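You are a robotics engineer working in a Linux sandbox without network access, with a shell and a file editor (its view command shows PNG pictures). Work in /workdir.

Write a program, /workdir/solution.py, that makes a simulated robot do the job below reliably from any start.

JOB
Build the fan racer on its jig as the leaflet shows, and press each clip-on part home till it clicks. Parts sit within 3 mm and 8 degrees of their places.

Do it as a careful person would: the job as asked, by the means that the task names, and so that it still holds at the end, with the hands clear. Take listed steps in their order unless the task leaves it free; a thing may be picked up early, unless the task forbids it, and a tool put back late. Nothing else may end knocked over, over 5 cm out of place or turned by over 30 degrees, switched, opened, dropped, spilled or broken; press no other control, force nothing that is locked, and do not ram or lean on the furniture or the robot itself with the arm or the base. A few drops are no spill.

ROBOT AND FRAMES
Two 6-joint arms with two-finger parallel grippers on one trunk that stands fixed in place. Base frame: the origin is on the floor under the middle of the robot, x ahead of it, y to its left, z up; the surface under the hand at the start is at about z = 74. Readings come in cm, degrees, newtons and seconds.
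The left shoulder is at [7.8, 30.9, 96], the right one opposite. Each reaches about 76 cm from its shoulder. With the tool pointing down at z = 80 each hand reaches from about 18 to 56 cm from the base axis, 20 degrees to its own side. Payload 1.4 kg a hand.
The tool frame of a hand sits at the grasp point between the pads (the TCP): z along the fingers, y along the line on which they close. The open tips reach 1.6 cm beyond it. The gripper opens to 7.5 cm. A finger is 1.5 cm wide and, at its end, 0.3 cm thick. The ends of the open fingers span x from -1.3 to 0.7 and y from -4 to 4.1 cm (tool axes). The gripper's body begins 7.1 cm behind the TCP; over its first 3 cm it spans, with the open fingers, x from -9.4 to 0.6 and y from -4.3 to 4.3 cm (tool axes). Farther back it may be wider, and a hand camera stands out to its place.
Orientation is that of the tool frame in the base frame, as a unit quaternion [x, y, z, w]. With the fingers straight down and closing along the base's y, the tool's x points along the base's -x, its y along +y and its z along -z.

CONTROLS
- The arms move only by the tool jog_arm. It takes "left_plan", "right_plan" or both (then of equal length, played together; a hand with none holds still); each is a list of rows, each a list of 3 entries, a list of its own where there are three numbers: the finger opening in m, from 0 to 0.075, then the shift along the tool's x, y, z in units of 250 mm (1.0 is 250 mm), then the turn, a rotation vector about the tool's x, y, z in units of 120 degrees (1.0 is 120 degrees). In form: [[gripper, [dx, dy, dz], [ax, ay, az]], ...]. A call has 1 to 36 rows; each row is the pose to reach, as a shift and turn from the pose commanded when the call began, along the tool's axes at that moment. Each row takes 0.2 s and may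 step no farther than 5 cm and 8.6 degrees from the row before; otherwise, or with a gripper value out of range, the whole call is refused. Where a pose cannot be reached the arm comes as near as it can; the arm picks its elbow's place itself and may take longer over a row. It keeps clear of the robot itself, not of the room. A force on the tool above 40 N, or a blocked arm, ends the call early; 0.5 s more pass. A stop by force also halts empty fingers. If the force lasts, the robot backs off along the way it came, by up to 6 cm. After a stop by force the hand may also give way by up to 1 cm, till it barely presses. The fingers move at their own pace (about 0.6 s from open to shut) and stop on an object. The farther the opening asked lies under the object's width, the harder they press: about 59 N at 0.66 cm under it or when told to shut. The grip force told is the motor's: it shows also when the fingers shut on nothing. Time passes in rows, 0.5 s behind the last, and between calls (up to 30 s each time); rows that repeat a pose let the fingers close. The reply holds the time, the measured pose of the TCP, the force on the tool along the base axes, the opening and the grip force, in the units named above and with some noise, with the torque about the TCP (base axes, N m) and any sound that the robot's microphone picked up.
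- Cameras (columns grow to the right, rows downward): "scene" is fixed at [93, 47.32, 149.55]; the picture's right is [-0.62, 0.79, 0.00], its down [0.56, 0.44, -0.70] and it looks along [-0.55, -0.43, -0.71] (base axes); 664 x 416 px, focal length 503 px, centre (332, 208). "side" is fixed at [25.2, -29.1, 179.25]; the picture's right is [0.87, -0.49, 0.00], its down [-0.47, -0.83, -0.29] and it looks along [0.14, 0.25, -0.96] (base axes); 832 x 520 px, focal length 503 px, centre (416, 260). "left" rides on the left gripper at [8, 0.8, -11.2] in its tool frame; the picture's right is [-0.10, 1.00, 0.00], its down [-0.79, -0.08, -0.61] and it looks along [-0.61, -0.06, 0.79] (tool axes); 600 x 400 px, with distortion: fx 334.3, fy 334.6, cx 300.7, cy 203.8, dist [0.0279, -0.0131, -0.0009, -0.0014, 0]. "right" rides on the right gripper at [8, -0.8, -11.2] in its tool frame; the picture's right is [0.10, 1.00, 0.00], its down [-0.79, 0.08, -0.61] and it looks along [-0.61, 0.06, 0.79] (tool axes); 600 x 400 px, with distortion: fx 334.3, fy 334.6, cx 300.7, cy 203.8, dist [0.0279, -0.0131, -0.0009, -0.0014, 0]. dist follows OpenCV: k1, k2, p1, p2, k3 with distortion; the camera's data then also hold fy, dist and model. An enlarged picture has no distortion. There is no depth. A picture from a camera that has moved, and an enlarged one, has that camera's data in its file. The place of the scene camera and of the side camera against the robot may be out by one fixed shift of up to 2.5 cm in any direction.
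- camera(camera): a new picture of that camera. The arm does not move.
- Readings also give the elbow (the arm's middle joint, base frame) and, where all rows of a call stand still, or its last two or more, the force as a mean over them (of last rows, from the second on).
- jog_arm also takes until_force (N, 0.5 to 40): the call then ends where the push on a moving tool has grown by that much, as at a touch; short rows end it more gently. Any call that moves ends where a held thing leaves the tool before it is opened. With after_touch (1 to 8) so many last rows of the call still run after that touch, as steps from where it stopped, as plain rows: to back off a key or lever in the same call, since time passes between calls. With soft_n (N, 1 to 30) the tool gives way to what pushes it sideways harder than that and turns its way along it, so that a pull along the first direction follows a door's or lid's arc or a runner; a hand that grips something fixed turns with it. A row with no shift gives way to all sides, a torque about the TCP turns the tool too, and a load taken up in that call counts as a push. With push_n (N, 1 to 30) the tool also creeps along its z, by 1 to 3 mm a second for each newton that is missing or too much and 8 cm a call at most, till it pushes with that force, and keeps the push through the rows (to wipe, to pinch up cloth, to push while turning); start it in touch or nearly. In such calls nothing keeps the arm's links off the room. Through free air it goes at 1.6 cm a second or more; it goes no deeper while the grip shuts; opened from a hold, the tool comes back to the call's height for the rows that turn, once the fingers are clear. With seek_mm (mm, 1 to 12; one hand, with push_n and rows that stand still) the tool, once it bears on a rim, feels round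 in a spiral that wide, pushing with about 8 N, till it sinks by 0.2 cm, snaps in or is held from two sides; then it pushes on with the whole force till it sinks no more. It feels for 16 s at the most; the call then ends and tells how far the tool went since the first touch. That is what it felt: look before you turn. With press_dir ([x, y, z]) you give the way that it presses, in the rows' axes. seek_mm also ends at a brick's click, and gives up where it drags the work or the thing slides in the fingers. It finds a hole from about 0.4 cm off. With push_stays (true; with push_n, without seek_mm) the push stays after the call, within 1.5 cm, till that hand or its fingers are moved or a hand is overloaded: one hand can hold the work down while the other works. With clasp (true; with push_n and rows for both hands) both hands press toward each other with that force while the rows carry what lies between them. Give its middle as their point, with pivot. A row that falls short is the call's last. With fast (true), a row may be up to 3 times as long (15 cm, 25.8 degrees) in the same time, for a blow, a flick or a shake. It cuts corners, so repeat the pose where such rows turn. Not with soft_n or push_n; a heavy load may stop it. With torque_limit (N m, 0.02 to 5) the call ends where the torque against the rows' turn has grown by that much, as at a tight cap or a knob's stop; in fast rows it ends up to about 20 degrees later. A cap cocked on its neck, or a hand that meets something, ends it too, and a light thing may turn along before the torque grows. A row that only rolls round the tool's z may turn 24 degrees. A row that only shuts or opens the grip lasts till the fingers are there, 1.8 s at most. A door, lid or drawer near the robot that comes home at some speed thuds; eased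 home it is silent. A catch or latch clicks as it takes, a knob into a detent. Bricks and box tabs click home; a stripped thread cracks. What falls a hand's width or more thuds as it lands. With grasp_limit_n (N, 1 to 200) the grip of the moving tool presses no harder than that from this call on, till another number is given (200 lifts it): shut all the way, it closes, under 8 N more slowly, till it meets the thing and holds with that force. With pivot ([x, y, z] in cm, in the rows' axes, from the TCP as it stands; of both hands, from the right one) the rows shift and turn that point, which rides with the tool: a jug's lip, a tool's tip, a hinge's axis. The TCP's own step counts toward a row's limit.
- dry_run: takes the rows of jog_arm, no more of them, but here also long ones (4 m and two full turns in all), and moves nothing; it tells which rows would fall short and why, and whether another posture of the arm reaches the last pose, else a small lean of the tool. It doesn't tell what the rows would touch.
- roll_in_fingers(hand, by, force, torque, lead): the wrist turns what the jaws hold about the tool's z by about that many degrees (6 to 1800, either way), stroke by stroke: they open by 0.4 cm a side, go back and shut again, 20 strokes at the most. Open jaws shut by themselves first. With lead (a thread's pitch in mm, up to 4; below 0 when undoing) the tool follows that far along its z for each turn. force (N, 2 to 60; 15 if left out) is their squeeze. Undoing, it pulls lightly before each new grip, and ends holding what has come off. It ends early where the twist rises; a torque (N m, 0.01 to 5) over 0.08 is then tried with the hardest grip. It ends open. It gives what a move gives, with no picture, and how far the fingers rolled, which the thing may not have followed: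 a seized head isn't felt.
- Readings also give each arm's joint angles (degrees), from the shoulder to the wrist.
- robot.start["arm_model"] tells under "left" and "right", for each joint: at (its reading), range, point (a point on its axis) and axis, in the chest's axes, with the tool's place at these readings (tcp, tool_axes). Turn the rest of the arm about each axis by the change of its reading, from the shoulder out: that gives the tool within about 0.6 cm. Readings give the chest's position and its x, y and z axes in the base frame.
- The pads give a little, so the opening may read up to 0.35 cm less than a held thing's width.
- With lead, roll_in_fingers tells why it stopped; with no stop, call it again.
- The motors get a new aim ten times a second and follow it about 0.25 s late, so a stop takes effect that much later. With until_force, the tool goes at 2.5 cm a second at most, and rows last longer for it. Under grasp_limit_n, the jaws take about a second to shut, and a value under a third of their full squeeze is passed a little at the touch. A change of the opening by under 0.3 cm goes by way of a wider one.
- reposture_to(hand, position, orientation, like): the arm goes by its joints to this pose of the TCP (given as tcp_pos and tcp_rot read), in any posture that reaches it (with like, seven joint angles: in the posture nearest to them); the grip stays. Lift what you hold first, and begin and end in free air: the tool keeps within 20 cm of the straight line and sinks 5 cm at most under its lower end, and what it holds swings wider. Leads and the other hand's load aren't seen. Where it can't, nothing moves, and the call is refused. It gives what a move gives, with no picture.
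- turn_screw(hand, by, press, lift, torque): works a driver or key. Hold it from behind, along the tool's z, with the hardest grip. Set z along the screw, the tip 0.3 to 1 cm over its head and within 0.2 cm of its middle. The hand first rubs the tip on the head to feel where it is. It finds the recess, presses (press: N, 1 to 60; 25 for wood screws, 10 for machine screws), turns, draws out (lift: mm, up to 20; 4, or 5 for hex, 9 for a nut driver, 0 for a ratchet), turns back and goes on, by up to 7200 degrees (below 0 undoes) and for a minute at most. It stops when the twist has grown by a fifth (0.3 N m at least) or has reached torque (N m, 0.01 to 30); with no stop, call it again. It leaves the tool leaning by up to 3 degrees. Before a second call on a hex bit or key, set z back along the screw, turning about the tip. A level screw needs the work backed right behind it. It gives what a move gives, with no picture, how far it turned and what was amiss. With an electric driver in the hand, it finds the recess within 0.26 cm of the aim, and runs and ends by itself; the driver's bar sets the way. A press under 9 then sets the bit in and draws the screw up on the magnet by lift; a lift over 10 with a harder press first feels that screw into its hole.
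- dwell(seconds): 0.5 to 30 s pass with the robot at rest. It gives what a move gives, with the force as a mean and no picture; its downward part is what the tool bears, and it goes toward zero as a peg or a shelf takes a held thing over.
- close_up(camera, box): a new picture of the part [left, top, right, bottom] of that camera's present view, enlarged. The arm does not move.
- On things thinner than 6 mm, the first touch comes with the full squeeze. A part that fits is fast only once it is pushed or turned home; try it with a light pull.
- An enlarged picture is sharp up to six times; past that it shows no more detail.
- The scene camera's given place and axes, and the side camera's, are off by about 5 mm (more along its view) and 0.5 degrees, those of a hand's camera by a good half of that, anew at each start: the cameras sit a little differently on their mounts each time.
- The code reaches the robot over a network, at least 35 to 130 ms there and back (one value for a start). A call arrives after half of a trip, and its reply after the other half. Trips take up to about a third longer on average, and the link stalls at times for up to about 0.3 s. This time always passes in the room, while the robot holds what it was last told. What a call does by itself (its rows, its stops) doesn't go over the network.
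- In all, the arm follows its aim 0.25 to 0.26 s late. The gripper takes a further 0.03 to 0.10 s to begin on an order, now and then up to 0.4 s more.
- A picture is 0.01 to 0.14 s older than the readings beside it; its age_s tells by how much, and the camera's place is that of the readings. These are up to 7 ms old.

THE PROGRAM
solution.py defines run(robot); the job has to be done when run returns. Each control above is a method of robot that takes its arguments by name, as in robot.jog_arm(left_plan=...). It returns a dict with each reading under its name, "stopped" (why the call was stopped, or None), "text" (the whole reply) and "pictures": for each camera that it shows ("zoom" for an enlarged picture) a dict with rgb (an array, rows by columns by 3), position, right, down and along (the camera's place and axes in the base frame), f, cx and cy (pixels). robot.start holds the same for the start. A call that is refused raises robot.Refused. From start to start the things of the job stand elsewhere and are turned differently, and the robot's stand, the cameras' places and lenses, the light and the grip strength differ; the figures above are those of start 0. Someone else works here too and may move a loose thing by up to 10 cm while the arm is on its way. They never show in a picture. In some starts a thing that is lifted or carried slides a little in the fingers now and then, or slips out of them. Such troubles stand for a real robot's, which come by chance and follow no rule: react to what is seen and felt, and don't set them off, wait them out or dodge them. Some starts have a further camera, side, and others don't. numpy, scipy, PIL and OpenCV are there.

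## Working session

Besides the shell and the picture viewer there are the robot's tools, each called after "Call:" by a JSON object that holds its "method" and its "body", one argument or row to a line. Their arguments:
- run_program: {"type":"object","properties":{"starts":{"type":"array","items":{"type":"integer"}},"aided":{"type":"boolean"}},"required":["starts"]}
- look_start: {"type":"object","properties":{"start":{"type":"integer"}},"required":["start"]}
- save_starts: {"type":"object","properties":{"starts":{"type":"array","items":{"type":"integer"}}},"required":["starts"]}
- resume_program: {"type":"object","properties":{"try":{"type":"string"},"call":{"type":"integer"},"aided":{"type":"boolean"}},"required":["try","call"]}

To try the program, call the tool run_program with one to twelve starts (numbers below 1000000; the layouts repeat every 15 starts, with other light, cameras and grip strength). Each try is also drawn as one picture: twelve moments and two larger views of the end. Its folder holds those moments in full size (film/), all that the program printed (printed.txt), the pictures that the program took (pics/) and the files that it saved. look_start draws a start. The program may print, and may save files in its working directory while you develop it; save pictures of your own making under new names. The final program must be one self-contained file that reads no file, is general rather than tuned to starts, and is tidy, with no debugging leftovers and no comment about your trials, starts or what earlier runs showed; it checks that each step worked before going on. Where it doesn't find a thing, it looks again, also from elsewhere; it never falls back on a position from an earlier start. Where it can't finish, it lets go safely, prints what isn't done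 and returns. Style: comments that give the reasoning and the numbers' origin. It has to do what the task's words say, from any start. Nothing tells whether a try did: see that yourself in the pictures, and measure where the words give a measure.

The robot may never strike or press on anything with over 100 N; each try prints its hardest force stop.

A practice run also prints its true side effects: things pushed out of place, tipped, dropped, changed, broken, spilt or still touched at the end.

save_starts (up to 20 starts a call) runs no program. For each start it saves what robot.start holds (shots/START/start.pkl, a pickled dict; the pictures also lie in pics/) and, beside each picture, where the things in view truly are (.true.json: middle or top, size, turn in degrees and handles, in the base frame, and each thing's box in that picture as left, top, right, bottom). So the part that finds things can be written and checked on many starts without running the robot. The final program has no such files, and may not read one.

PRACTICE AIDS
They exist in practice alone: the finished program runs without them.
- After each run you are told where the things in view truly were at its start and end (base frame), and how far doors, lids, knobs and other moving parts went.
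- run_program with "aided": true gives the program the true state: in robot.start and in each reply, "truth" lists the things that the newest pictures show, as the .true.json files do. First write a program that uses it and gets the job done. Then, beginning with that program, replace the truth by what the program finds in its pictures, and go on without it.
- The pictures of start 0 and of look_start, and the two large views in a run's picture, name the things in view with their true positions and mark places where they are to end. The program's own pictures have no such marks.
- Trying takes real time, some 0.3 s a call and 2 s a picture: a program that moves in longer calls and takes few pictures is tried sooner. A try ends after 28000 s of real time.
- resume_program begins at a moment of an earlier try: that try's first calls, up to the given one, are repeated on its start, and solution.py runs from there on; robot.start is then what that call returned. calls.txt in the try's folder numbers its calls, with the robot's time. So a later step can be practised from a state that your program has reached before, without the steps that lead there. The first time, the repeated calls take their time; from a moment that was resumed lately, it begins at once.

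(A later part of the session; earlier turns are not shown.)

```bash
cd /workdir && cat src/e_plan.py
```

```text
# ---------------------------------------------------------------------------------------------
# Planning: where there is room for the gripper, and how a part gets from where it lies to its seat.
# ---------------------------------------------------------------------------------------------
def finger_points():
    """Points on the fingers' edges and outer faces at an opening of 0, and whether each lies on an outer face."""
    points = []
    for depth in (0, 0.25, 0.5, 0.8, 1.1, 1.4, 1.8, 2.2, 2.7, 3.2, 3.8, 4.4, 5.1, 5.8, 6.6):
        back, inner, outer = (np.interp(depth, TIP - FINGER[:, 0], FINGER[:, k]) for k in (1, 2, 3))
        points += [(x, inner, TIP - depth, 0) for x in np.linspace(back, 0.6, 2 if depth else 4)]
        points += [(x, outer, TIP - depth, 1) for x in np.linspace(back, 0.6, 3 if depth else 4)]
    points = np.vstack([np.array(points) * (1, s, 1, 1) for s in BOTH])
    return points[:, :3], points[:, 3]


def bulk_points():
    """Points on the gripper's body, the wrist behind it, and the camera with its rod."""
    body = [(x, y, z) for x, y, z in product(np.linspace(-9.4, 0.7, 7), np.linspace(-4.8, 4.8, 7), (-6.9, -9, -11))
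            if z > -7 or x in (-9.4, 0.7) or abs(y) > 4.7]
    wrist = [(4.5 * np.cos(a) - WRIST_TO_TCP[0], 4.5 * np.sin(a), z) for a in np.arange(10) * np.pi / 5 for z in (-14, -17, -21)]
    camera = [(8.3 + x, y, z - 11.5) for x, z in ((1.5, 0), (0, 1.5), (-1.5, 0), (0, -1.5)) for y in (-1.8, 0, 1.8)]
    return np.array(body + wrist + camera + [(x, 0, -11) for x in (2, 3.5, 5)])


FINGER_POINTS, OUTER = finger_points()
BULK_POINTS = bulk_points()


class Space:
    """The height of all things over the table, kept once for each of some margins around them."""
    CELL, XS, YS = 0.1, np.arange(5, 90, 0.1), np.arange(-66, 66, 0.1)
    MARGINS = np.array([0, 0.1, 0.2, 0.3, 0.5, 0.9, 2.0])
    BEAM = (13.5, 90)       # the robot's own beam: the x of its front and the z of its top

    def __init__(self, solids, mat, leaflet):
        top = np.full((len(self.XS), len(self.YS)), TABLE_Z, np.float32)
        for pieces, T in solids:
            top = np.maximum(top, skyline(pieces, T, self.XS, self.YS))
        # The leaflet leans back by 1 in 2 from its foot. It stands somewhere along the mat, so all of that length is kept free.
        beside = np.abs(self.YS - mat[1, 3] - 4) < 36
        top[:, beside] = np.maximum(top[:, beside], TABLE_Z + 2 * (self.XS[:, None] - leaflet))
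        top[self.XS < self.BEAM[0]] = self.BEAM[1]
        self.top, layers = top, [top]
        for last, margin in zip(self.MARGINS, self.MARGINS[1:]):
            size = 2 * round((margin - last) / self.CELL) + 1
            layers.append(cv2.dilate(layers[-1], cv2.getStructuringElement(cv2.MORPH_ELLIPSE, (size, size))) + np.float32(0.6 * (margin - last)))
        self.layers = np.array(layers).reshape(len(layers), -1)

    def cells(self, points):
        rows, columns = (np.clip((points[..., k] - line[0]) / self.CELL + 0.5, 0, len(line) - 1).astype(np.int32)
                         for k, line in enumerate((self.XS, self.YS)))
        return rows * len(self.YS) + columns

    def clearance(self, points, layer):
        """How high the lowest of each set of points is over that layer."""
        return (points[..., 2] - self.layers[layer][self.cells(points)]).min(-1)

    def level(self, points, layers):
        """How many of these layers each set of points is above."""
        cells, left, count = self.cells(points), np.arange(len(points)), np.zeros(len(points), int)
        for layer in layers:
            left = left[(points[left, :, 2] > self.layers[layer][cells[left]]).all(-1)]
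            count[left] += 1
        return count


def gripper_points(tools, widths, spare):
    """The points of the fingers, from where they hold to spare outside that, and of the bulk, at some tool poses."""
    tools = tools.astype(np.float32)
    fingers = np.tile(FINGER_POINTS.astype(np.float32), (len(tools), 1, 1))
    fingers[..., 1] += np.sign(FINGER_POINTS[:, 1]) * (np.reshape(widths, (-1, 1)) / 2 + spare * OUTER)
    return [p @ tools[:, :3, :3].swapaxes(1, 2) + tools[:, None, :3, 3] for p in (fingers, BULK_POINTS.astype(np.float32))]


def stance_costs(arm, space, tools, widths, spare, away):
    """What speaks against each of some tool poses (inf where it can't be taken), and the margin that
    the fingers have there. The tool must also be able to stand off by away (in the world's axes)."""
    costs, room = np.full(len(tools), np.inf), np.zeros(len(tools))
    chosen = np.flatnonzero(tools[:, 2, 2] < 0)
    off = tools[chosen].copy()
    off[:, :3, 3] += np.broadcast_to(away, (len(tools), 3))[chosen]
    joints, joints_off = arm.flex.angles(tools[chosen]), arm.flex.angles(off)
    joints, joints_off = (j - arm.flex.values[:6] for j in (joints, joints_off))
    left = np.minimum(leeway(joints), leeway(joints_off) + 2)
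    wrist = tools[chosen, :3, 3] - tools[chosen, :3, :3] @ WRIST_TO_TCP - shoulder_of(arm.side)
    fine = (left > 2) & (norm(wrist[:, :2], axis=1) > 18)
    chosen, left = chosen[fine], left[fine]
    # A leaning tool gives its camera a grazing view, and the pose may yet have to be corrected by some degrees.
    costs[chosen] = 1.5 * np.exp(-(left - 2) / 5) + 3 * (1 + tools[chosen, 2, 2]) + 4 * np.maximum(-tools[chosen, 2, 0] - 0.5, 0)
    for some in np.array_split(chosen, len(chosen) // 2000 + 1):
        fingers, bulk = gripper_points(tools[some], widths[some], spare)
        level = space.level(fingers, range(5))
        costs[some] += np.array([np.inf, 7, 3.5, 1.5, 0.5, 0])[level] + np.array([np.inf, 4, 1, 0])[space.level(bulk, (4, 5, 6))]
        room[some] = space.MARGINS[level - 1]
    return costs, room


def pinch_grasps(pieces, frame, low, high, slack=0.035):
    """All grasps on the two faces of a part that lie at the heights low and high in some frame: for each
    the tool's pose in the part's frame, the middle of the pads' touch, the width, its weakness and its family."""
    cell, corners = 0.1, apply(frame, corners_of(pieces))
    us, vs = (np.arange(c.min() - 2.45, c.max() + 2.5, cell) for c in corners.T[:2])
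    top, bottom = skyline(pieces, frame, us, vs), -skyline(pieces, np.diag([1, 1, -1, 1]) @ frame, us, vs)
    faces = ((np.abs(top - high) < slack) & (np.abs(bottom - low) < slack)).astype(np.float32)
    blocked = ((top > high + 0.07) | (bottom < low - 0.07)).astype(np.float32)
    grid = np.stack(np.meshgrid(us, vs, indexing="ij"), -1)
    offsets = np.stack(np.mgrid[-70:71, -70:71], -1) * cell
    total = lambda image, mask: cv2.filter2D(image, -1, mask.astype(np.float32), borderType=cv2.BORDER_CONSTANT)
    found = []
    for angle, flip in product(rad(np.arange(0, 360, 6)), BOTH):
        z = np.array([np.cos(angle), np.sin(angle), 0])
        R = np.array([np.cross(flip * EZ, z), flip * EZ, z]).T
        x, depth = offsets @ R[:2, 0], -offsets @ z[:2]
        outline = lambda grown: (depth > -grown) & (x < 0.6 + grown) & (x > -0.58 - 0.9 * depth - 1.3 * grown)
        pad = (outline(-0.15) & (x > -0.9) & (depth < 2.6))[42:-42, 42:-42]
        count = total(faces, pad)
        good = (count > 3.5) & (total(blocked, outline(0.15)) + total(faces, outline(0) & (depth > 3.2)) < 0.5)
        for step in range(2, 9):
            rows, columns = (step * k for k in np.nonzero(good[::step, ::step]))
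            if len(rows) <= 70:
                break
        count = count[rows, columns]
        u, v, squares = (total(faces * np.float32(g), pad)[rows, columns] / count for g in (grid[..., 0], grid[..., 1], (grid ** 2).sum(-1)))
        # A wide patch of touch keeps the part from turning between the pads, and a large one forgives a miss.
        weakness = 0.6 / np.sqrt(np.maximum(squares - u * u - v * v, 0.004)) + 0.4 / (cell * np.sqrt(count))
        for tip, middle, weak in zip(grid[rows, columns], zip(u, v), weakness):
            tool = pose(R, np.r_[tip, (low + high) / 2] - TIP * z)
            if ((corners - tool[:3, 3]) @ z).min() > -6:        # nothing reaches the gripper's body
                found.append((inv(frame) @ tool, apply(inv(frame), (*middle, (low + high) / 2)), high - low, weak, angle + 7 * flip + 20 * high))
    return found


def propeller_grasps():
    """The propeller has no two faces to pinch. It is held at three points of its rim: one finger on a blade's
    tip, the other across the two other blades, for which the fingers lean till their slanting edges lie nearly flat."""
    found = []
    for way, tilt in product(BOTH, (36, 40, 44)):
        frame = turn(EZ, 8 - 2 * way)       # its x runs from the one finger to the other
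        z = np.array([0, way * np.sin(rad(tilt)), -np.cos(rad(tilt))])
        x = np.array([0, way * np.cos(rad(tilt)), np.sin(rad(tilt))])
        rise = 4.2 * np.tan(rad(48 - tilt))
        heel = min(-0.1, (0.5 if way > 0 else -0.1) - rise)
        corner = np.array([-0.6, 1.98 * way, heel])
        tool = pose(np.array([x, np.cross(z, x), z]).T, corner + 0.58 * x - TIP * z)
        found.append((frame @ tool, np.array([0, 0, 0.5]), 5.5, 2.0, 100 * way + tilt))
    return found


class Grasps:
    """The grasps of one kind of part, as arrays."""

    def __init__(self, kind):
        found = [grasp for pinch in KINDS[kind].pinches for grasp in pinch_grasps(SHAPES[kind], *pinch)] or propeller_grasps()
        self.tool, self.touch, self.width, self.weakness, family = (np.array(column) for column in zip(*found))
        self.family = np.unique(family, return_inverse=True)[1]

    def best(self, costs, count):
        """The cheapest few grasps of each family, i.e. of each way to come at a pair of faces."""
        order = np.lexsort((costs, self.family))
        rank = np.arange(len(order)) - np.searchsorted(self.family[order], self.family[order])
        return order[(rank < count) & np.isfinite(costs[order])]


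grasps_of = lru_cache(Grasps)


class Route:
    """The ways of one part to its seat. Where no grasp suits both the place where it lies and the seat,
    it is set down on the mat in between, turned or righted, and taken anew by either hand."""
    DETOUR = 4.0

    def __init__(self, arms, space, mat, part, seat):
        self.arms, self.space, self.mat, self.part, self.seat = arms, space, mat, part, seat
        self.kind, self.grasps = KINDS[part.kind], grasps_of(part.kind)
        g = self.grasps
        self.taking = {arm: self.stances(arm, part.node.T[None], g.tool, g.width, True)[0][0] + g.weakness for arm in arms}
        self.seating = {arm: self.seat_costs(arm, g.tool, g.width, g.touch) + g.weakness for arm in arms}
        self.few = np.unique(np.concatenate([g.best(g.weakness, 1)] + [g.best(c, 2) for c in (*self.taking.values(), *self.seating.values())]))

    def stances(self, arm, poses, tools, widths, taking):
        """For each pose of the part and each grasp: the cost, the part's best look-alike pose and the fingers' margin."""
        seating = poses.base is self.seat
        alike = poses[:, None] @ (self.kind.spins if seating else self.kind.alike)
        world = (alike[:, :, None] @ tools).reshape(-1, 4, 4)
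        shape = (*alike.shape[:2], len(tools))
        costs, room = (a.reshape(shape) for a in stance_costs(arm, self.space, world, np.broadcast_to(widths, shape).ravel(),
                                                              0.3 if taking else 0.15, -4 * world[:, :3, 2] if taking else 3 * (self.seat[:3, 2] if seating else EZ)))
        best = costs.argmin(1)[:, None]
        return np.take_along_axis(costs, best, 1)[:, 0], best[:, 0], np.take_along_axis(room, best, 1)[:, 0]

    def seat_costs(self, arm, tools, widths, touches):
        """A part that is held off its middle tends to tip as it is pressed."""
        levers = norm(touches[:, :2], axis=1) * (0.6 if len(self.kind.presses) else 0.2)
        return self.stances(arm, self.seat[None], tools, widths, False)[0][0] + levers

    def spots(self):
        """Some well spread places on the mat with room around them, as near as may be to both arms."""
        space, size = self.space, norm(corners_of(self.part.pieces)[:, :2], axis=1).max()
        free = cv2.distanceTransform((np.abs(space.top - MAT_Z) < 0.1).astype(np.uint8), cv2.DIST_L2, 5).ravel() * space.CELL
        places = apply(self.mat, [(x, y, 0) for x in np.arange(-12, 13) for y in np.arange(-33, 34)])
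        room = free[space.cells(places)] - size
        merit = np.where(room > 0.8, np.minimum(room, 3.5) - 0.1 * np.abs(places[:, 0] - 40) - 0.05 * np.abs(places[:, 1]), -np.inf)
        found = []
        while len(found) < 6 and np.isfinite(merit.max()):
            found.append(places[merit.argmax()])
            merit[norm(places - found[-1], axis=1) < 7] = -np.inf
        return found

    @cached_property
    def rests(self):
        """Poses to let the part go in, what is risked by that, and the cost of going on from there."""
        poses, risks, corners = [], [], corners_of(self.part.pieces)
        leans = [np.eye(4)]
        if self.part.node.T[2, 2] < 0.7:      # it may be let go leaning a little, and then falls upright
            leans += [turn(axis, 13 * s) for axis in (EX, EY) for s in BOTH]
        yaws = turns(EZ, 12)[:max(12 // len(self.kind.alike), 1)]
        for spot, yaw, lean in product(self.spots(), yaws, leans):
            poses.append([shift(*spot) @ yaw @ shift(0, 0, -apply(L, corners)[:, 2].min()) @ L for L in (lean, np.eye(4))])
            risks.append(self.DETOUR + 2 * (lean is not leans[0]))
        (let_go, lying), g = np.reshape(poses, (-1, 2, 4, 4)).swapaxes(0, 1), self.grasps
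        few = (g.tool[self.few], g.width[self.few])
        taking = {arm: self.stances(arm, lying[::len(leans)], *few, True)[0].repeat(len(leans), 0) + g.weakness[self.few] for arm in self.arms}
        putting = {arm: self.stances(arm, let_go, *few, False)[0] for arm in self.arms}
        onward = {arm: self.seating[arm][self.few] for arm in self.arms}
        for _ in range(2):
            values = np.min([(taking[arm] + onward[arm]).min(1) for arm in self.arms], 0) + risks
            onward = {arm: np.minimum(onward[arm], (putting[arm] + values[:, None]).min(0, initial=np.inf)) for arm in self.arms}
        return let_go, values, onward

    def start(self, arms=None):
        """The best way to take the part up: the arm, the grasp's number and the cost of the whole way."""
        totals = {arm: self.taking[arm] + self.seating[arm] for arm in arms or self.arms}
        least = min(self.taking[arm].min() for arm in totals) + min(c.min() for c in self.seating.values())
        if not min(c.min() for c in totals.values()) < least + self.DETOUR + 2:
            for arm, total in totals.items():
                total[self.few] = np.minimum(total[self.few], self.taking[arm][self.few] + self.rests[2][arm])
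        arm = min(totals, key=lambda a: totals[a].min())
        return arm, totals[arm].argmin(), totals[arm].min()

    def goal(self, arm, tool, width, touch, weakness):
        """Where to bring the part when it is held so: its pose there, whether that is the seat, and the fingers' margin."""
        direct = self.seat_costs(arm, tool[None], width, touch[None])[0] + weakness
        poses, seated = self.seat[None], True
        if not direct < min(c.min() for c in self.seating.values()) + self.DETOUR + 3:
            let_go, values, _ = self.rests
            costs = self.stances(arm, let_go, tool[None], width, False)[0][:, 0] + np.minimum(values, 100)
            if costs.min(initial=np.inf) + 1 < direct:
                poses, seated = let_go[[costs.argmin()]], False
        cost, alike, room = (a.item() for a in self.stances(arm, poses, tool[None], width, False))
        return (poses[0] @ (self.kind.spins if seated else self.kind.alike)[alike], seated, room) if np.isfinite(cost) else None
```

```bash
cd /workdir && cat src/g_bench.py src/h_job.py dev/dbg.py dev/x4.py
```

```text
# ---------------------------------------------------------------------------------------------
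# The bench: what is where, and how the hands look and move about on it.
# ---------------------------------------------------------------------------------------------
class Trouble(Exception):
    """A step didn't work; the part has to be looked for again."""


class Part(Thing):
    def __init__(self, kind, T):
        super().__init__(SHAPES[kind], T, 0)
        self.kind, self.seated = kind, False
        corners = corners_of(self.pieces)
        self.middle = (corners.min(0) + corners.max(0)) / 2
        self.radius = norm(corners - self.middle, axis=1).max()
        self.hull = corners[ConvexHull(corners).vertices]

    @property
    def centre(self):
        return apply(self.node.T, self.middle)


def tool_axes(heading, tilt, roll=0):
    """The tool pointing down, leant outward by tilt along a heading, and rolled."""
    return turn(EZ, heading) @ turn(EY, 180 - tilt) @ turn(EZ, roll)


def hand_model(opening):
    """What the hand hides from its own camera."""
    return fingers_model(opening, HIDDEN, 0.1) + [box((-9.4, 0.7), (-4.8, 4.8), (-11, -6.9), HIDDEN, trust=0)]


class Bench:
    def __init__(self, robot):
        self.robot, self.arms = robot, [Arm(robot, side) for side in SIDES]
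        self.rng, self.tints, self.parts = np.random.default_rng(0), {}, []
        self.held = self.hold = None

    def lay_out(self, mat):
        self.mat, self.car = mat, mat @ CHASSIS_ON_MAT
        self.fixed = [Thing(MAT_SHAPE, mat, lines=MAT_LINES), Thing(CHASSIS_SHAPE, self.car)]

    def space(self, without=None):
        solids = [(t.pieces, t.node.T) for t in self.fixed + self.parts if t not in (without, self.held)]
        farthest = apply(without.node.T, without.hull)[:, 0].max() if without else 0
        return Space(solids, self.mat, max(self.mat[0, 3] + 19, farthest + 1))

    # ---- looking

    def picture(self, camera, view=None, point=None, radius=0):
        """A camera's whole picture, or the part of a view of it that lies within radius of a point."""
        height, width = self.robot.start["pictures"][camera]["rgb"].shape[:2]
        size = np.array([width, height])
        middle, half = size / 2, size / 2
        if view is not None:
            half = half * np.clip(radius * view.f / norm(point - view.eye.T[:3, 3]) / half[1], 1 / 6, 1)
            middle = np.clip(view.pixels(point), half, size - half)
        return self.robot.close_up(camera=camera, box=[int(v) for v in np.r_[middle - half, middle + half]])["pictures"]["zoom"]

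    def hand_view(self, arm):
        """A picture of a hand's camera, with the camera placed on the mat; None if the mat isn't made out."""
        picture = self.picture(arm.side)
        arm.note_pose(camera_pose(picture) @ inv(arm.eye_read))
        arm.flex.unsettle(0.04)
        self.tints[arm.side] = mat_tint(picture["rgb"], self.tints.get(arm.side, (0, 0)))
        view = View(picture, None, self.tints[arm.side], (hand_model(arm.width), inv(arm.eye)))
        for again in range(3):
            view.slopes = arm.flex.slopes(arm.joints, arm.slack, arm.eye[:3, 3])
            view.eye = Node(arm.tool @ arm.eye, spread=view.slopes @ arm.flex.spread @ view.slopes.T)
            if self.held:
                self.held.node = Node(view.eye.T @ self.hold)
            at_point = arm.flex.slopes(arm.joints, arm.slack, 6 * EZ)[3:]
            doubt, things = np.sqrt(np.trace(at_point @ arm.flex.spread @ at_point.T)), self.fixed + self.parts
            if doubt > 0.7 or again:
                align_roughly(view, things, self.rng)
            fit = Fit([view], things, (1.2, 0.7, 0.4, 0.2) if doubt > 0.3 or again else (0.5, 0.25))
            if self.locked(fit):
                return view
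            arm.flex.unsettle(0.3)
        return None

    def locked(self, fit):
        """Whether the mat's lines or the chassis were found where they belong. A fit that has gone astray gets under 0.1."""
        (lines, line_count), (edges, edge_count) = fit.support(printed=True), fit.support(self.fixed[1])
        return (lines > 0.2 and line_count > 15) or (edges > 0.25 and edge_count > 30)

    def look(self, arm, part=None, belief=None):
        """Learns where the hand is, and measures a part in a closer picture: a loose one from a belief (a
        node), the held one from the spread of its pose in the hand. Returns how well the part's edges fit."""
        view = self.hand_view(arm)
        if view is None:
            raise Trouble(f"the {arm.side} camera doesn't make out the mat")
        support = 1.0
        if part:
            tie, weight = None, part.weight
            if part is self.held:
                part.node = Node(view.eye.T @ self.hold, 100, 100)
                tie = Tie(view.eye, part.node, self.hold, belief)
            else:
                part.node = belief
            closer = View(self.picture(arm.side, view, part.centre, part.radius + 0.8), view.eye, view.tint[:2], view.hand)
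            part.weight, things = 1.0, self.fixed + self.parts
            fit = Fit([view, closer], things, (0.4, 0.2, 0.1, 0.06), tie)
            support, part.weight = fit.support(part)[0], weight
            self.watch(fit, [view, closer], part)
            if tie:
                self.hold = inv(view.eye.T) @ part.node.T
            part.node = Node(part.node.T)
        else:
            self.watch(Fit([view], self.fixed + self.parts, (0.12,)), [view], None)
        arm.flex.learn(view.slopes, view.eye)
        self.view = view
        return support

    def watch(self, fit, views, part):
        pass

    def calibrate(self, arm):
        """Looks at the chassis from two postures, and finds the open fingers in the picture, which tells how
        the camera sits on its mount."""
        side = SIDES[arm.side]
        for ahead, tilt, roll in ((-6, 12, 0), (-5, 28, 25 * side)):
            self.travel(arm, moved(tool_axes(-10 * side, tilt, roll), self.car[:3, 3] + (ahead - tilt / 6, 8 * side, 13)))
            self.look(arm)
        view = View(self.picture(arm.side), Node(self.view.eye.T), self.tints[arm.side])
        fingers = Thing(fingers_model(arm.width, BLACK), Node(view.eye.T @ inv(arm.eye), 0.25, 0.3))
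        fit = Fit([view], self.fixed + self.parts + [fingers], (0.6, 0.35, 0.2, 0.1, 0.06), spacing=4)
        self.watch(fit, [view], fingers)
        if fit.support(fingers)[0] > 0.3:
            before, arm.eye = arm.eye, inv(fingers.node.T) @ view.eye.T
            arm.flex.values[36:] = gap(arm.flex.mounts()[1] @ before @ inv(arm.eye), np.eye(4))
        return fit.support(fingers)[0]

    # ---- moving

    def travel(self, arm, goal, space=None):
        """Swings an arm to a pose by its joints, drawn up and in as far as it takes to pass 2 cm clear of everything."""
        space, start, end = space or self.space(), arm.angles, arm.flex.angles(goal)
        load = apply(arm.eye @ self.hold, self.held.hull) if self.held else np.zeros((0, 3))
        ramp, best = np.linspace(0, 1, 40)[:, None], None
        for up, fold in ((0, 0), (4, 3), (8, 4), (8, 12), (14, 8), (14, 20), (22, 15), (22, 30), (32, 30), (32, 50)):
            raised = [np.clip(a + (0, -up, fold, (up - fold) / 2, 0, 0), np.minimum(LOWEST, a), np.maximum(HIGHEST, a)) for a in (start, end)]
            corners = [start, *raised, end]
            way = np.vstack([a + (b - a) * ramp[::step] for a, b, step in zip(corners, corners[1:], (3, 1, 3))])
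            tools = arm.flex.tool(way)
            carried = load @ tools[:, :3, :3].swapaxes(1, 2) + tools[:, None, :3, 3]
            points = np.concatenate([*gripper_points(tools, np.full(len(tools), max(arm.opening, arm.width)), 0), carried], 1)
            steps = np.array([apart(a, b) for a, b in zip(tools, tools[1:])])
            rows = np.r_[0, np.cumsum((steps / (4.2, 7.4)).max(1) + 1e-9)]
            wide, near = space.clearance(points, 6), space.clearance(points, 4)
            wanted = np.minimum(np.minimum(wide[0] + rows, wide[-1] + rows[-1] - rows), 1.0)
            wrists = tools[:, :3, 3] - tools[:, :3, :3] @ WRIST_TO_TCP - shoulder_of(arm.side)
            short = max((wanted - wide).max(), 3 * (min(near[0], near[-1], 0.5) - near).max(), 17 - norm(wrists[:, :2], axis=1).min())
            if best is None or short < best[0]:
                best = short, way, rows
            if short < 0.2:
                break
        _, way, rows = best
        marks = np.r_[np.linspace(0, max(rows[-1] - 0.4, 0), int(rows[-1]) + 2)[1:], rows[-1]]
        self.check(arm.follow(np.array([np.interp(marks, rows, joint) for joint in way.T]).T, rest=1))

    def check(self, reply):
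        if reply["stopped"]:
            raise Trouble(f"the arm was stopped: {reply['stopped']}")

    def park(self, arm):
        side = SIDES[arm.side]
        goal = moved(tool_axes(30 * side, 10), (29, 44 * side, 101))
        if norm(arm.tool[:3, 3] - goal[:3, 3]) > 8:
            self.travel(arm, goal)

# ---------------------------------------------------------------------------------------------
# The job
# ---------------------------------------------------------------------------------------------
def spread_of(degrees, cm, axes=np.eye(3)):
    both = np.kron(np.eye(2), axes)
    return both @ np.diag(np.r_[rad(np.ones(3) * degrees), np.ones(3) * cm] ** 2) @ both.T


class Job(Bench):
    def lying(self, part, cm, degrees):
        """The belief that a part lies about where it was seen; if that is flat, it has the height of what is under it."""
        T = part.node.T
        lowest = apply(T, part.hull)[:, 2].min()
        flat = np.abs(T[2, :3]).max() > 0.998 and min(abs(lowest - MAT_Z), abs(lowest - TABLE_Z)) < 0.15
        return Node(T, spread=spread_of((0.3, 0.3, degrees), (cm, cm, 0.02)) if flat else spread_of(degrees, cm))

    def take(self, part, route):
        arm, number, cost = route.start()
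        if not np.isfinite(cost):
            raise Trouble("no grasp is within reach")
        g = route.grasps
        tool, width = g.tool[number], g.width[number]
        _, alike, room = (a.item() for a in route.stances(arm, part.node.T[None], tool[None], width, True))
        part.node = Node(part.node.T @ route.kind.alike[alike])
        print(f"take {part.kind} {arm.side} cost {cost:.1f} w {width:.2f} room {room} weak {g.weakness[number]:.1f} tilt {deg(np.arccos(-(part.node.T @ tool)[2, 2])):.0f}")
        for other in self.arms:
            if other is not arm:
                self.park(other)
        stance = lambda back: part.node.T @ tool @ shift(0, 0, -back)
        arm.opening = min(width + 2 * (0.3 + max(room - 0.2, 0)), WIDEST)
        self.travel(arm, stance(6.5))
        s1 = self.look(arm, part, self.lying(part, 0.3, 5))
        self.check(arm.move(stance(2.5)))
        s2 = self.look(arm, part, self.lying(part, 0.15, 2))
        self.check(arm.move(stance(0), 1.0))
        off = arm.settle(stance(0), -stance(0)[:3, 2], 0.12)
        self.check(arm.grip(width - 0.8))
        arm.flex.unsettle(0.1)
        T = part.node.T
        s3 = self.look(arm, part, Node(T, spread=spread_of(2.5, (0.12, 0.12, 0.05))))
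        self.held, self.hold = part, inv(self.view.eye.T) @ part.node.T
        print(f"  sup {s1:.2f} {s2:.2f} {s3:.2f} off {off:.2f} width {arm.width} F {arm.reply[arm.side + '_grasp_force']} moved", np.round(apart(T, part.node.T), 2), "in hand", self.show(gap(tool, inv(arm.eye @ self.hold))))
        if abs(arm.width - width + 0.15) > 0.45:
            raise Trouble("missed")
        self.check(arm.move(moved(arm.tool, 4 * EZ)))
        return arm, number

    def show(self, g):
        return "%.1f,%.1f,%.1f° %.2f,%.2f,%.2f" % (*deg(g[:3]), *g[3:])

    def look_held(self, arm):
        before = self.hold
        support = self.look(arm, self.held, spread_of(1.0, 0.06))
        return support, apart(before, self.hold)

    def bring(self, arm, goal, lead):
        part = self.held
        stance = lambda up: goal @ shift(0, 0, up) @ inv(arm.eye @ self.hold)
        self.travel(arm, stance(4.0))
        s1 = self.look_held(arm)
        self.check(arm.move(stance(lead + 0.5)))
        s2 = self.look_held(arm)
        foot = (arm.eye @ self.hold)[:3, 3]
        self.check(arm.move(stance(lead + 0.25)))
        for _ in range(3):
            off = arm.settle(stance(lead + 0.25), goal[:3, 2], 0.06, foot)
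            self.look_held(arm)
            miss = gap(inv(goal) @ part.node.T, np.eye(4))
            print(f"  over: off {off:.2f} seen", self.show(miss))
            if norm(miss[3:5]) < 0.1:
                break
        print("  held", np.round([s1[0], *s1[1], s2[0], *s2[1]], 2))

    def let_go(self, arm, width, room):
        part = self.held
        part.node, self.held = Node(arm.tool @ arm.eye @ self.hold), None
        arm.grip(width + 2 * (0.15 + max(room - 0.2, 0)))
        self.check(arm.move(arm.tool @ shift(0, 0, -5)))

    def set_down(self, arm, goal, width, room):
        part = self.held
        stance = lambda up: moved(goal, up * EZ) @ inv(arm.eye @ self.hold)
        self.travel(arm, stance(3.5))
        self.look_held(arm)
        self.check(arm.move(stance(-0.1), 1.0))
        self.let_go(arm, width, room)
        part.node = Node(moved(goal, 0 * EZ))
        s = self.look(arm, part, self.lying(part, 0.3, 5))
        print(f"  set down {s:.2f}", self.show(gap(part.node.T, goal)))

import pickle,traceback,re
np.set_printoptions(suppress=True,precision=2,linewidth=170)
def draw(view,fit,part=None):
    im=np.ascontiguousarray(np.clip(view.rgb[...,::-1],0,255).astype(np.uint8))
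    for m in (fit.marks if fit else []):
        if m.view is view:
            px=view.pixels(apply(m.thing.node.T,m.points))
            for p,a in zip(px,m.agreed):
                c=(0,255,0) if a>.4 else (0,255,255) if a>.1 else (0,0,255)
                cv2.circle(im,tuple(int(v) for v in np.round((p-.5)*8)),5,c,-1,cv2.LINE_AA,3)
    return np.ascontiguousarray(im[::-1,::-1]) if view.hand is not None else im
SHOT=[0]
def _watch(self,fit,views,part):
    SHOT[0]+=1
    for k,v in enumerate(views): cv2.imwrite(f'w{SHOT[0]:03d}_{k}.jpg',draw(v,fit),[cv2.IMWRITE_JPEG_QUALITY,88])
Bench.watch=_watch
def extra(r):
    return ' | '.join(l for l in r['text'].split('\n') if not re.match(r'(left|right)[_ ]|chest|time',l))
def kindof(name): return 'wheels' if 'wheel' in name else name.split()[-1]
def seed(job,robot):
    seen={}
    for t in robot.start['truth']: seen[t['name'],tuple(np.round(t['centre']))]=t
    g=[t for t in seen.values() if t['name']=='fan guard'][0]['centre']; M=shift(g[0]+.48,g[1]+21.98,75.2); job.lay_out(M)
    for t in seen.values():
        k=kindof(t['name']); c=corners_of(SHAPES[k]); mid=(c.min(0)+c.max(0))/2
        T=shift(*t['centre'])@turn(EZ,t['yaw'])@shift(*-mid)
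        if k!='wheels' and t['tilt']==0: T[2,3]=t['foot_top_z'][0]
        if k=='motor': T=M@MOTOR_ON_MAT
        if k=='propeller': T=M@PROPELLER_ON_MAT
        p=Part(k,T); p.flat=t['tilt']==0 or k=='motor'; job.parts.append(p)
_note=Arm.note
def _n(self,r):
    for l in r.get('text','').split('\n'):
        if l.startswith('heard'): print('   [%s t=%.0f]'%(l,r['time']))
    return _note(self,r)
Arm.note=_n
def outside(job,point,radius=5,cam='scene'):
    p=job.robot.start['pictures'][cam]; v=View(p,Node(camera_pose(p)))
    SHOT[0]+=1; cv2.imwrite(f'w{SHOT[0]:03d}_0.jpg',job.picture(cam,v,point,radius)['rgb'][...,2::-1]); return SHOT[0]
def press_dir(arm,way):
    return (arm.aim[:3,:3].T@(arm.tool[:3,:3]@forward(arm.side,arm.joints)[0][:3,:3].T).T@way).tolist()
def press(job,arm,goal):
    part=job.held; clip=len(KINDS[part.kind].presses)
    t0=arm.reply['time']; p0=arm.tool; rel=lambda: job.show(gap(inv(goal)@part.node.T,np.eye(4)))
    if not clip:
        r=arm.move(goal@shift(0,0,-.1)@inv(arm.eye@job.hold),.5); arm.flex.unsettle(.2)
        s=job.look(arm,part,spread_of(3,.2)); print('  lowered',round(s,2),rel(),'shot',SHOT[0])
        if (inv(goal)@part.node.T)[2,3]<.15: return
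    if arm.aim is None: arm.regain_aim()
    r=arm.send([arm.aim]*3,push_n=20,seek_mm=4,press_dir=press_dir(arm,-goal[:3,2])); arm.aim=None
    print('  SEEK',round(r['time']-t0,1),'s',(r['stopped'] or '')[29:70],[l[-30:] for l in r['text'].split('\n') if 'first touch' in l])
    arm.flex.unsettle(.2)
    s=job.look(arm,part,spread_of(3,.2)); print('  after',round(s,2),rel(),'shot',SHOT[0],outside(job,part.centre))
    if clip and 'heard: snap' not in r['text']:
        arm.regain_aim(); r=arm.send([arm.aim]*12,push_n=30,press_dir=press_dir(arm,-goal[:3,2])); arm.aim=None
        s=job.look(arm,part,spread_of(3,.2)); print('  PUSH30',r['stopped'],round(s,2),rel(),'shot',SHOT[0])
def put(job,kind,S,filt=None):
    part=[p for p in job.parts if p.kind==kind and not p.seated and p.flat][0]; seat=job.car@S
    for hop in range(3):
        route=Route(job.arms,job.space(part),job.mat,part,seat); g=route.grasps
        if filt:
            for a in job.arms: route.taking[a][~filt(g)]=np.inf
        arm,n=job.take(part,route)
        goal,final,room=route.goal(arm,inv(arm.eye@job.hold),g.width[n],g.touch[n],g.weakness[n])
        if final: break
        job.set_down(arm,goal,g.width[n],room)
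    job.bring(arm,goal,KINDS[kind].lead); return part,arm,goal,g.width[n],room
def finish(job,part,arm,goal,w,room):
    job.let_go(arm,w,room); part.seated=True
    s=job.look(arm,part,Node(part.node.T,.2,3)); print('  END',part.kind,round(s,2),job.show(gap(inv(goal)@part.node.T,np.eye(4))),'t',arm.reply['time'],'shot',SHOT[0])
def views(job,arm,part,goal):
    for h,t in ((0,55),(60,45)):
        job.travel(arm,moved(tool_axes(h,t),goal[:3,3])@shift(-1,0,-6)); s=job.look(arm,part,Node(part.node.T,.2,3)); print('  view',round(s,2),job.show(gap(inv(goal)@part.node.T,np.eye(4))),SHOT[0])
def stiff(job,arm):
    log=[]; arm.opening=0
    for k,(p,h,t,roll) in enumerate((((-7,-6),0,5,0),((-6,-12),30,35,20))):
        T=moved(tool_axes(h,t,roll),apply(job.mat,(*p,0)))@shift(0,0,-TIP); T=moved(T,.6*np.sin(rad(t))*EZ)
        job.travel(arm,moved(T,5*EZ)); job.look(arm); arm.move(moved(T,.3*EZ)); A=arm.aim.copy()
        def go(v):
            r=arm.send([moved(A,np.array(v,float))]*2); log.append((k,v,inverse(arm.side,arm.aim) if arm.aim is not None else None,arm.joints.copy(),r['right_wrist_force'],r['right_torque'])); return r
        for d in np.arange(0,4,.25):
            r=go((0,0,-d))
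            if norm(r['right_wrist_force'])>22: break
        for v in ((.5,0),(0,0),(-.5,0),(0,0),(0,.5),(0,0),(0,-.5),(0,0)): go((*v,-d))
        for e in np.arange(d,-.1,-.5): go((0,0,-e))
        r=arm.send([arm.aim]*15,push_n=15,press_dir=press_dir(arm,-EZ)); log.append((k,'push',None,arm.joints.copy(),r['right_wrist_force'],r['right_torque'])); print(r['text'][-300:])
        r=robot_.dwell(seconds=1); arm.note(r); log.append((k,'after',None,arm.joints.copy(),r['right_wrist_force'],r['right_torque']))
        arm.move(moved(T,5*EZ)); print('aim kept?',job.show(gap(arm.tool,moved(T,5*EZ)))); arm.aim=None
    pickle.dump(log,open('log.pkl','wb'))
def run(robot):
    global robot_; robot_=robot
    job=Job(robot); seed(job,robot)
    for arm in job.arms[::-1]: job.park(arm)
    arm=job.arms[1]; job.calibrate(arm); job.arms=[arm]
    if job.mat[1,3]<-2:
        stiff(job,arm)
        for kind,S in STEPS[-2:]:
            x=put(job,kind,S); press(job,arm,x[2]); finish(job,*x); views(job,arm,x[0],x[2])
    else:
        x=put(job,*STEPS[10]); press(job,arm,x[2]); finish(job,*x); x[0].node=Node(x[2])
        x=put(job,*STEPS[11],filt=lambda g:g.width<3); part,_,goal,w,room=x
        stance=lambda dx,up: goal@shift(dx,0,up)@inv(arm.eye@job.hold)
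        for dx in (-.25,-.1,0,.1,.25,0):
            arm.move(stance(dx,1.1)); arm.settle(stance(dx,.7),EZ,.06,(arm.eye@job.hold)[:3,3]); r=arm.move(stance(dx,-.25),.3); arm.flex.unsettle(.15)
            s=job.look(arm,part,spread_of(1.5,.1)); print('  dx',dx,round(s,2),job.show(gap(inv(goal)@part.node.T,np.eye(4))),arm.force,SHOT[0])
        finish(job,*x); views(job,arm,part,goal)
```

```bash
cd /workdir && cat dev/w.py && ls runs/ && ls runs/015_start8 && cat runs/015_start8/printed.txt | head -60
```

```text
import sys,glob,cv2
sys.path.insert(0,'/workdir/dev'); from mont import mont
a=sys.argv[1:]; d=glob.glob(f'/workdir/runs/{a[0]}*')[0]; cols,w=int(a[1]),int(a[2]); ims=[]
for x in a[3:]:
    n,k=(x.split('.')+['1'])[:2]; f=glob.glob(f'{d}/**/w{int(n):03d}_{k}.jpg',recursive=True) or glob.glob(f'{d}/**/w{int(n):03d}_0.jpg',recursive=True)
    ims.append(cv2.imread(f[0]))
mont(ims,cols,w,w*2//3,labels=a[3:])
002_start0
003_start0
004_start0
005_start0
006_start13
006_start8
007_start10
007_start2
007_start6
007_start8
008_start0
009_start0
009_start1
009_start2
010_start0
010_start1
011_start0
011_start1
012_start12
013_start2
013_start9
014_start10
014_start2
014_start5
014_start9
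015_start8
015_start9
calls.txt
film
film.png
pics
printed.txt
solution.py
w001_0.jpg
w002_0.jpg
w003_0.jpg
w004_0.jpg
w004_1.jpg
w005_0.jpg
w005_1.jpg
w006_0.jpg
w006_1.jpg
w007_0.jpg
w007_1.jpg
w008_0.jpg
w008_1.jpg
w009_0.jpg
w009_1.jpg
w010_0.jpg
w010_1.jpg
w011_0.jpg
w011_1.jpg
w012_0.jpg
w012_1.jpg
w013_0.jpg
w014_0.jpg
w014_1.jpg
w015_0.jpg
w015_1.jpg
w016_0.jpg
w016_1.jpg
w017_0.jpg
w017_1.jpg
w018_0.jpg
w018_1.jpg
w019_0.jpg
w019_1.jpg
w020_0.jpg
w020_1.jpg
w021_0.jpg
w021_1.jpg
w022_0.jpg
w022_1.jpg
w023_0.jpg
w023_1.jpg
w024_0.jpg
w024_1.jpg
w025_0.jpg
w025_1.jpg
w026_0.jpg
w026_1.jpg
w027_0.jpg
w027_1.jpg
w028_0.jpg
w028_1.jpg
w029_0.jpg
w029_1.jpg
take pylon right cost 3.4 w 4.52 room 0.5 weak 1.6 tilt 12
  sup 0.54 0.52 0.46 off 0.12 width 4.45 F 55.1 moved [0.04 0.64] in hand 0.1,0.1,0.5° 0.01,0.07,0.01
  over: off 0.08 seen -0.2,-0.3,-0.2° 0.17,0.11,0.87
  over: off 0.09 seen -0.7,-0.5,-0.1° 0.10,-0.06,0.94
  over: off 0.14 seen -0.4,-0.3,-0.0° 0.09,-0.12,0.83
  held [0.49 0.06 0.24 0.4  0.05 0.17]
   [heard: snap t=62]
  SEEK 3.4 s : it sank and bears again, or is held fro ['t touch: [-0.02, -0.01, -0.07]']
  after 0.38 -0.2,0.1,0.0° 0.00,0.00,0.02 shot 12 13
  END pylon 0.47 -0.1,0.0,0.2° -0.01,-0.00,0.01 t 65.8 shot 14
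take motor right cost 7.5 w 2.76 room 0.5 weak 2.7 tilt 6
  sup 0.38 0.40 0.47 off 0.03 width 2.63 F 50.0 moved [0.04 0.65] in hand 0.2,0.4,-0.1° -0.02,0.00,-0.04
  over: off 0.04 seen -0.6,-0.4,-0.0° 0.04,-0.01,1.24
  held [0.48 0.05 0.2  0.61 0.02 0.3 ]
  dx -0.25 0.55 0.4,0.1,-0.1° -0.13,0.00,0.39 [3.6 1.9 1.6] 21
  dx -0.1 0.53 0.1,1.0,0.0° -0.07,-0.06,0.36 [-2.1 -1.7  1.1] 22
  dx 0 0.56 0.3,2.2,-0.1° 0.07,0.13,0.33 [4.5 2.7 1.8] 23
  dx 0.1 0.54 0.3,0.7,-0.3° 0.05,-0.01,0.38 [3.6 2.2 1.5] 24
  dx 0.25 0.57 0.3,1.1,-0.0° 0.31,0.04,0.38 [4.1 1.4 3.8] 25
  dx 0 0.5 0.1,0.2,0.0° 0.05,0.05,0.43 [2.9 1.4 2.8] 26
  END motor 0.44 2.2,4.9,-0.2° 0.05,0.04,0.25 t 149.3 shot 27
  view 0.33 2.2,5.8,0.3° 0.06,0.02,0.18 28
  view 0.45 1.8,5.9,0.2° 0.10,-0.00,0.22 29
```

View /workdir/dev/leaf2.png

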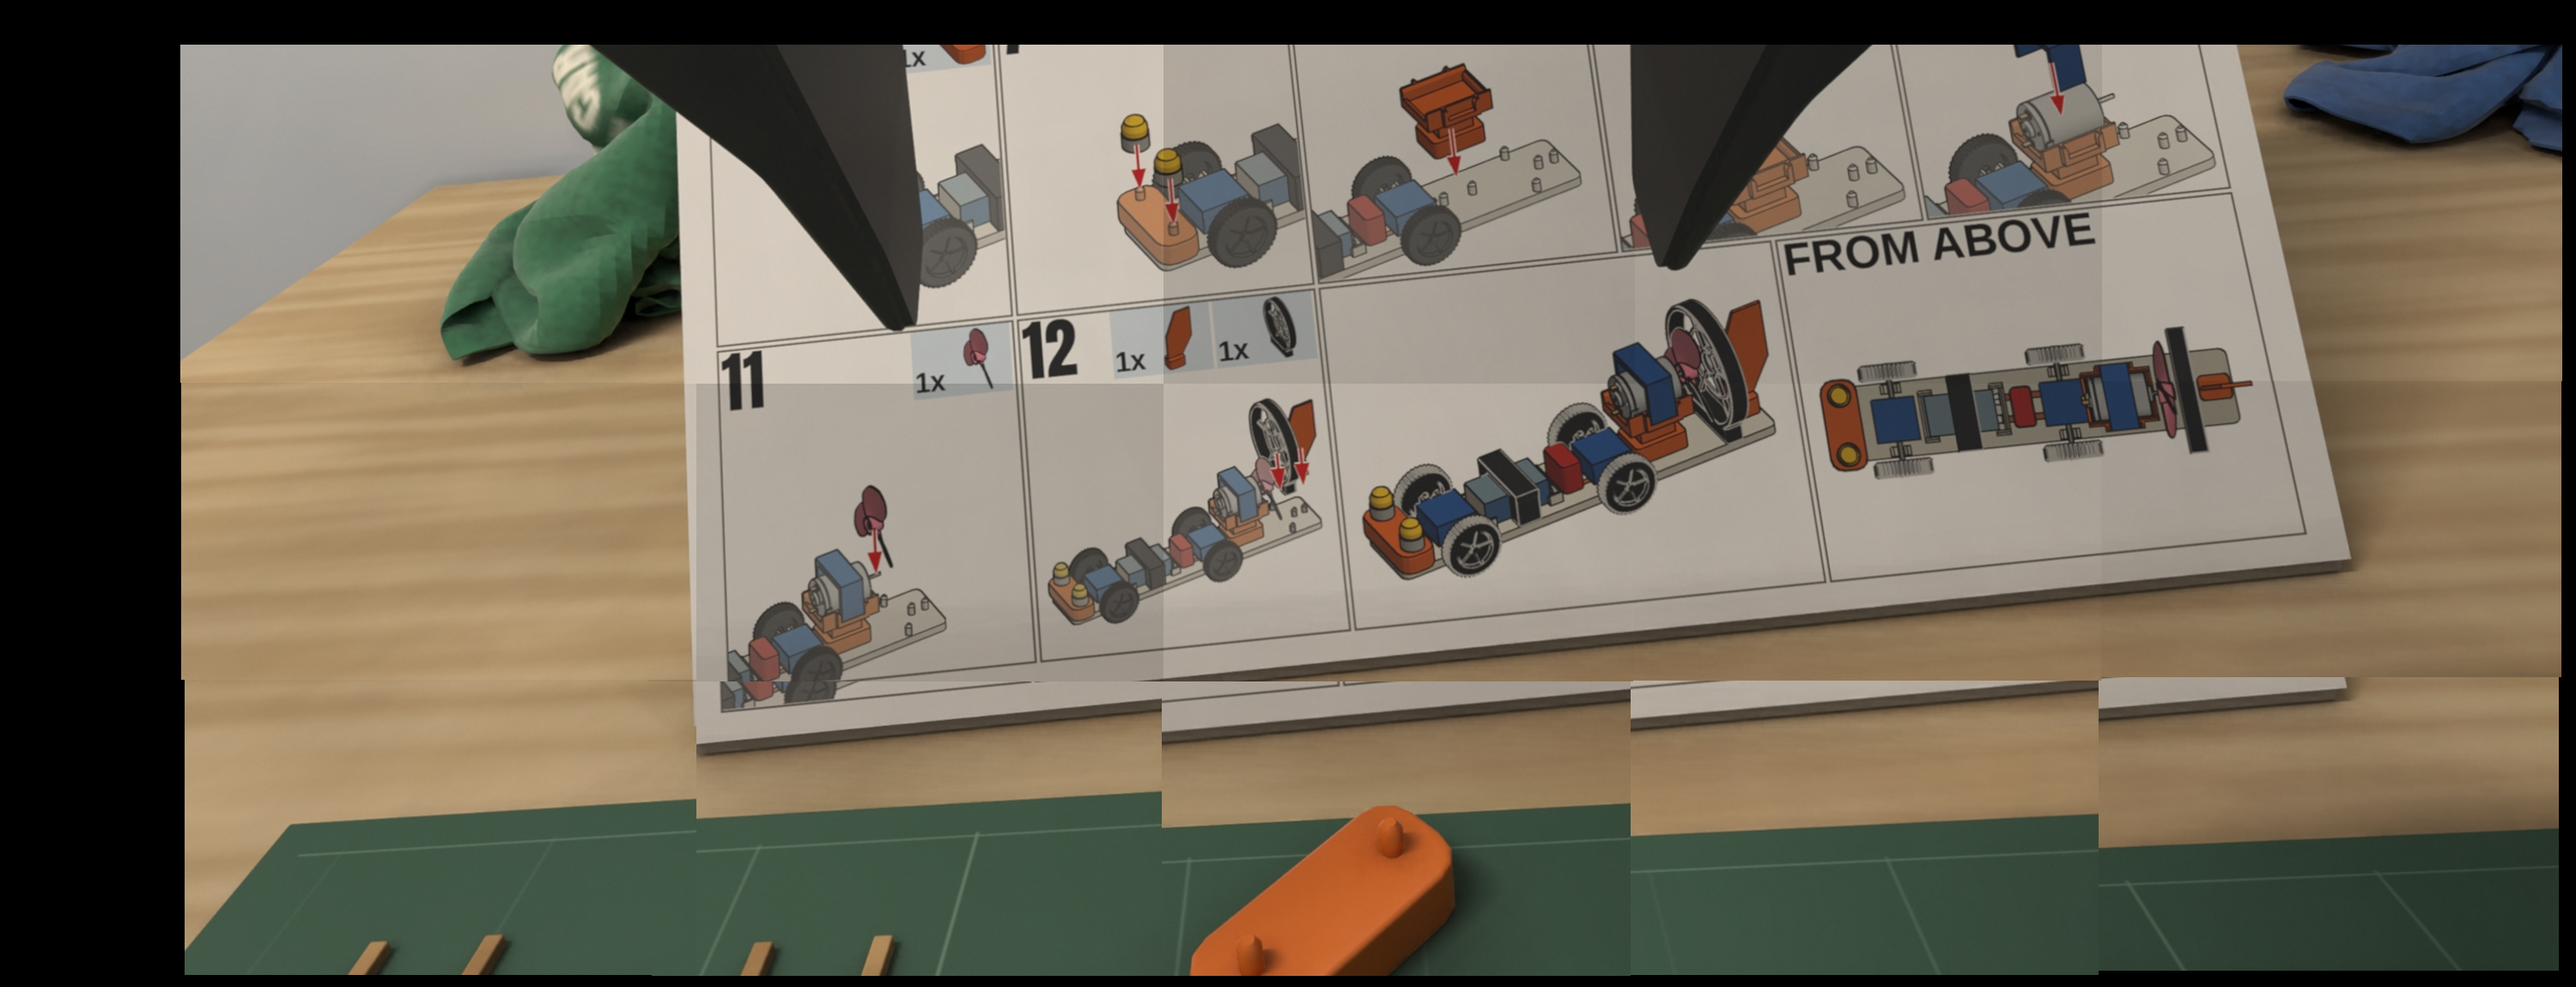

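```bash
cd /workdir && python3 dev/w.py 015_start8 3 640 16 17 23 27 28 29
```

```text
(no output)
```

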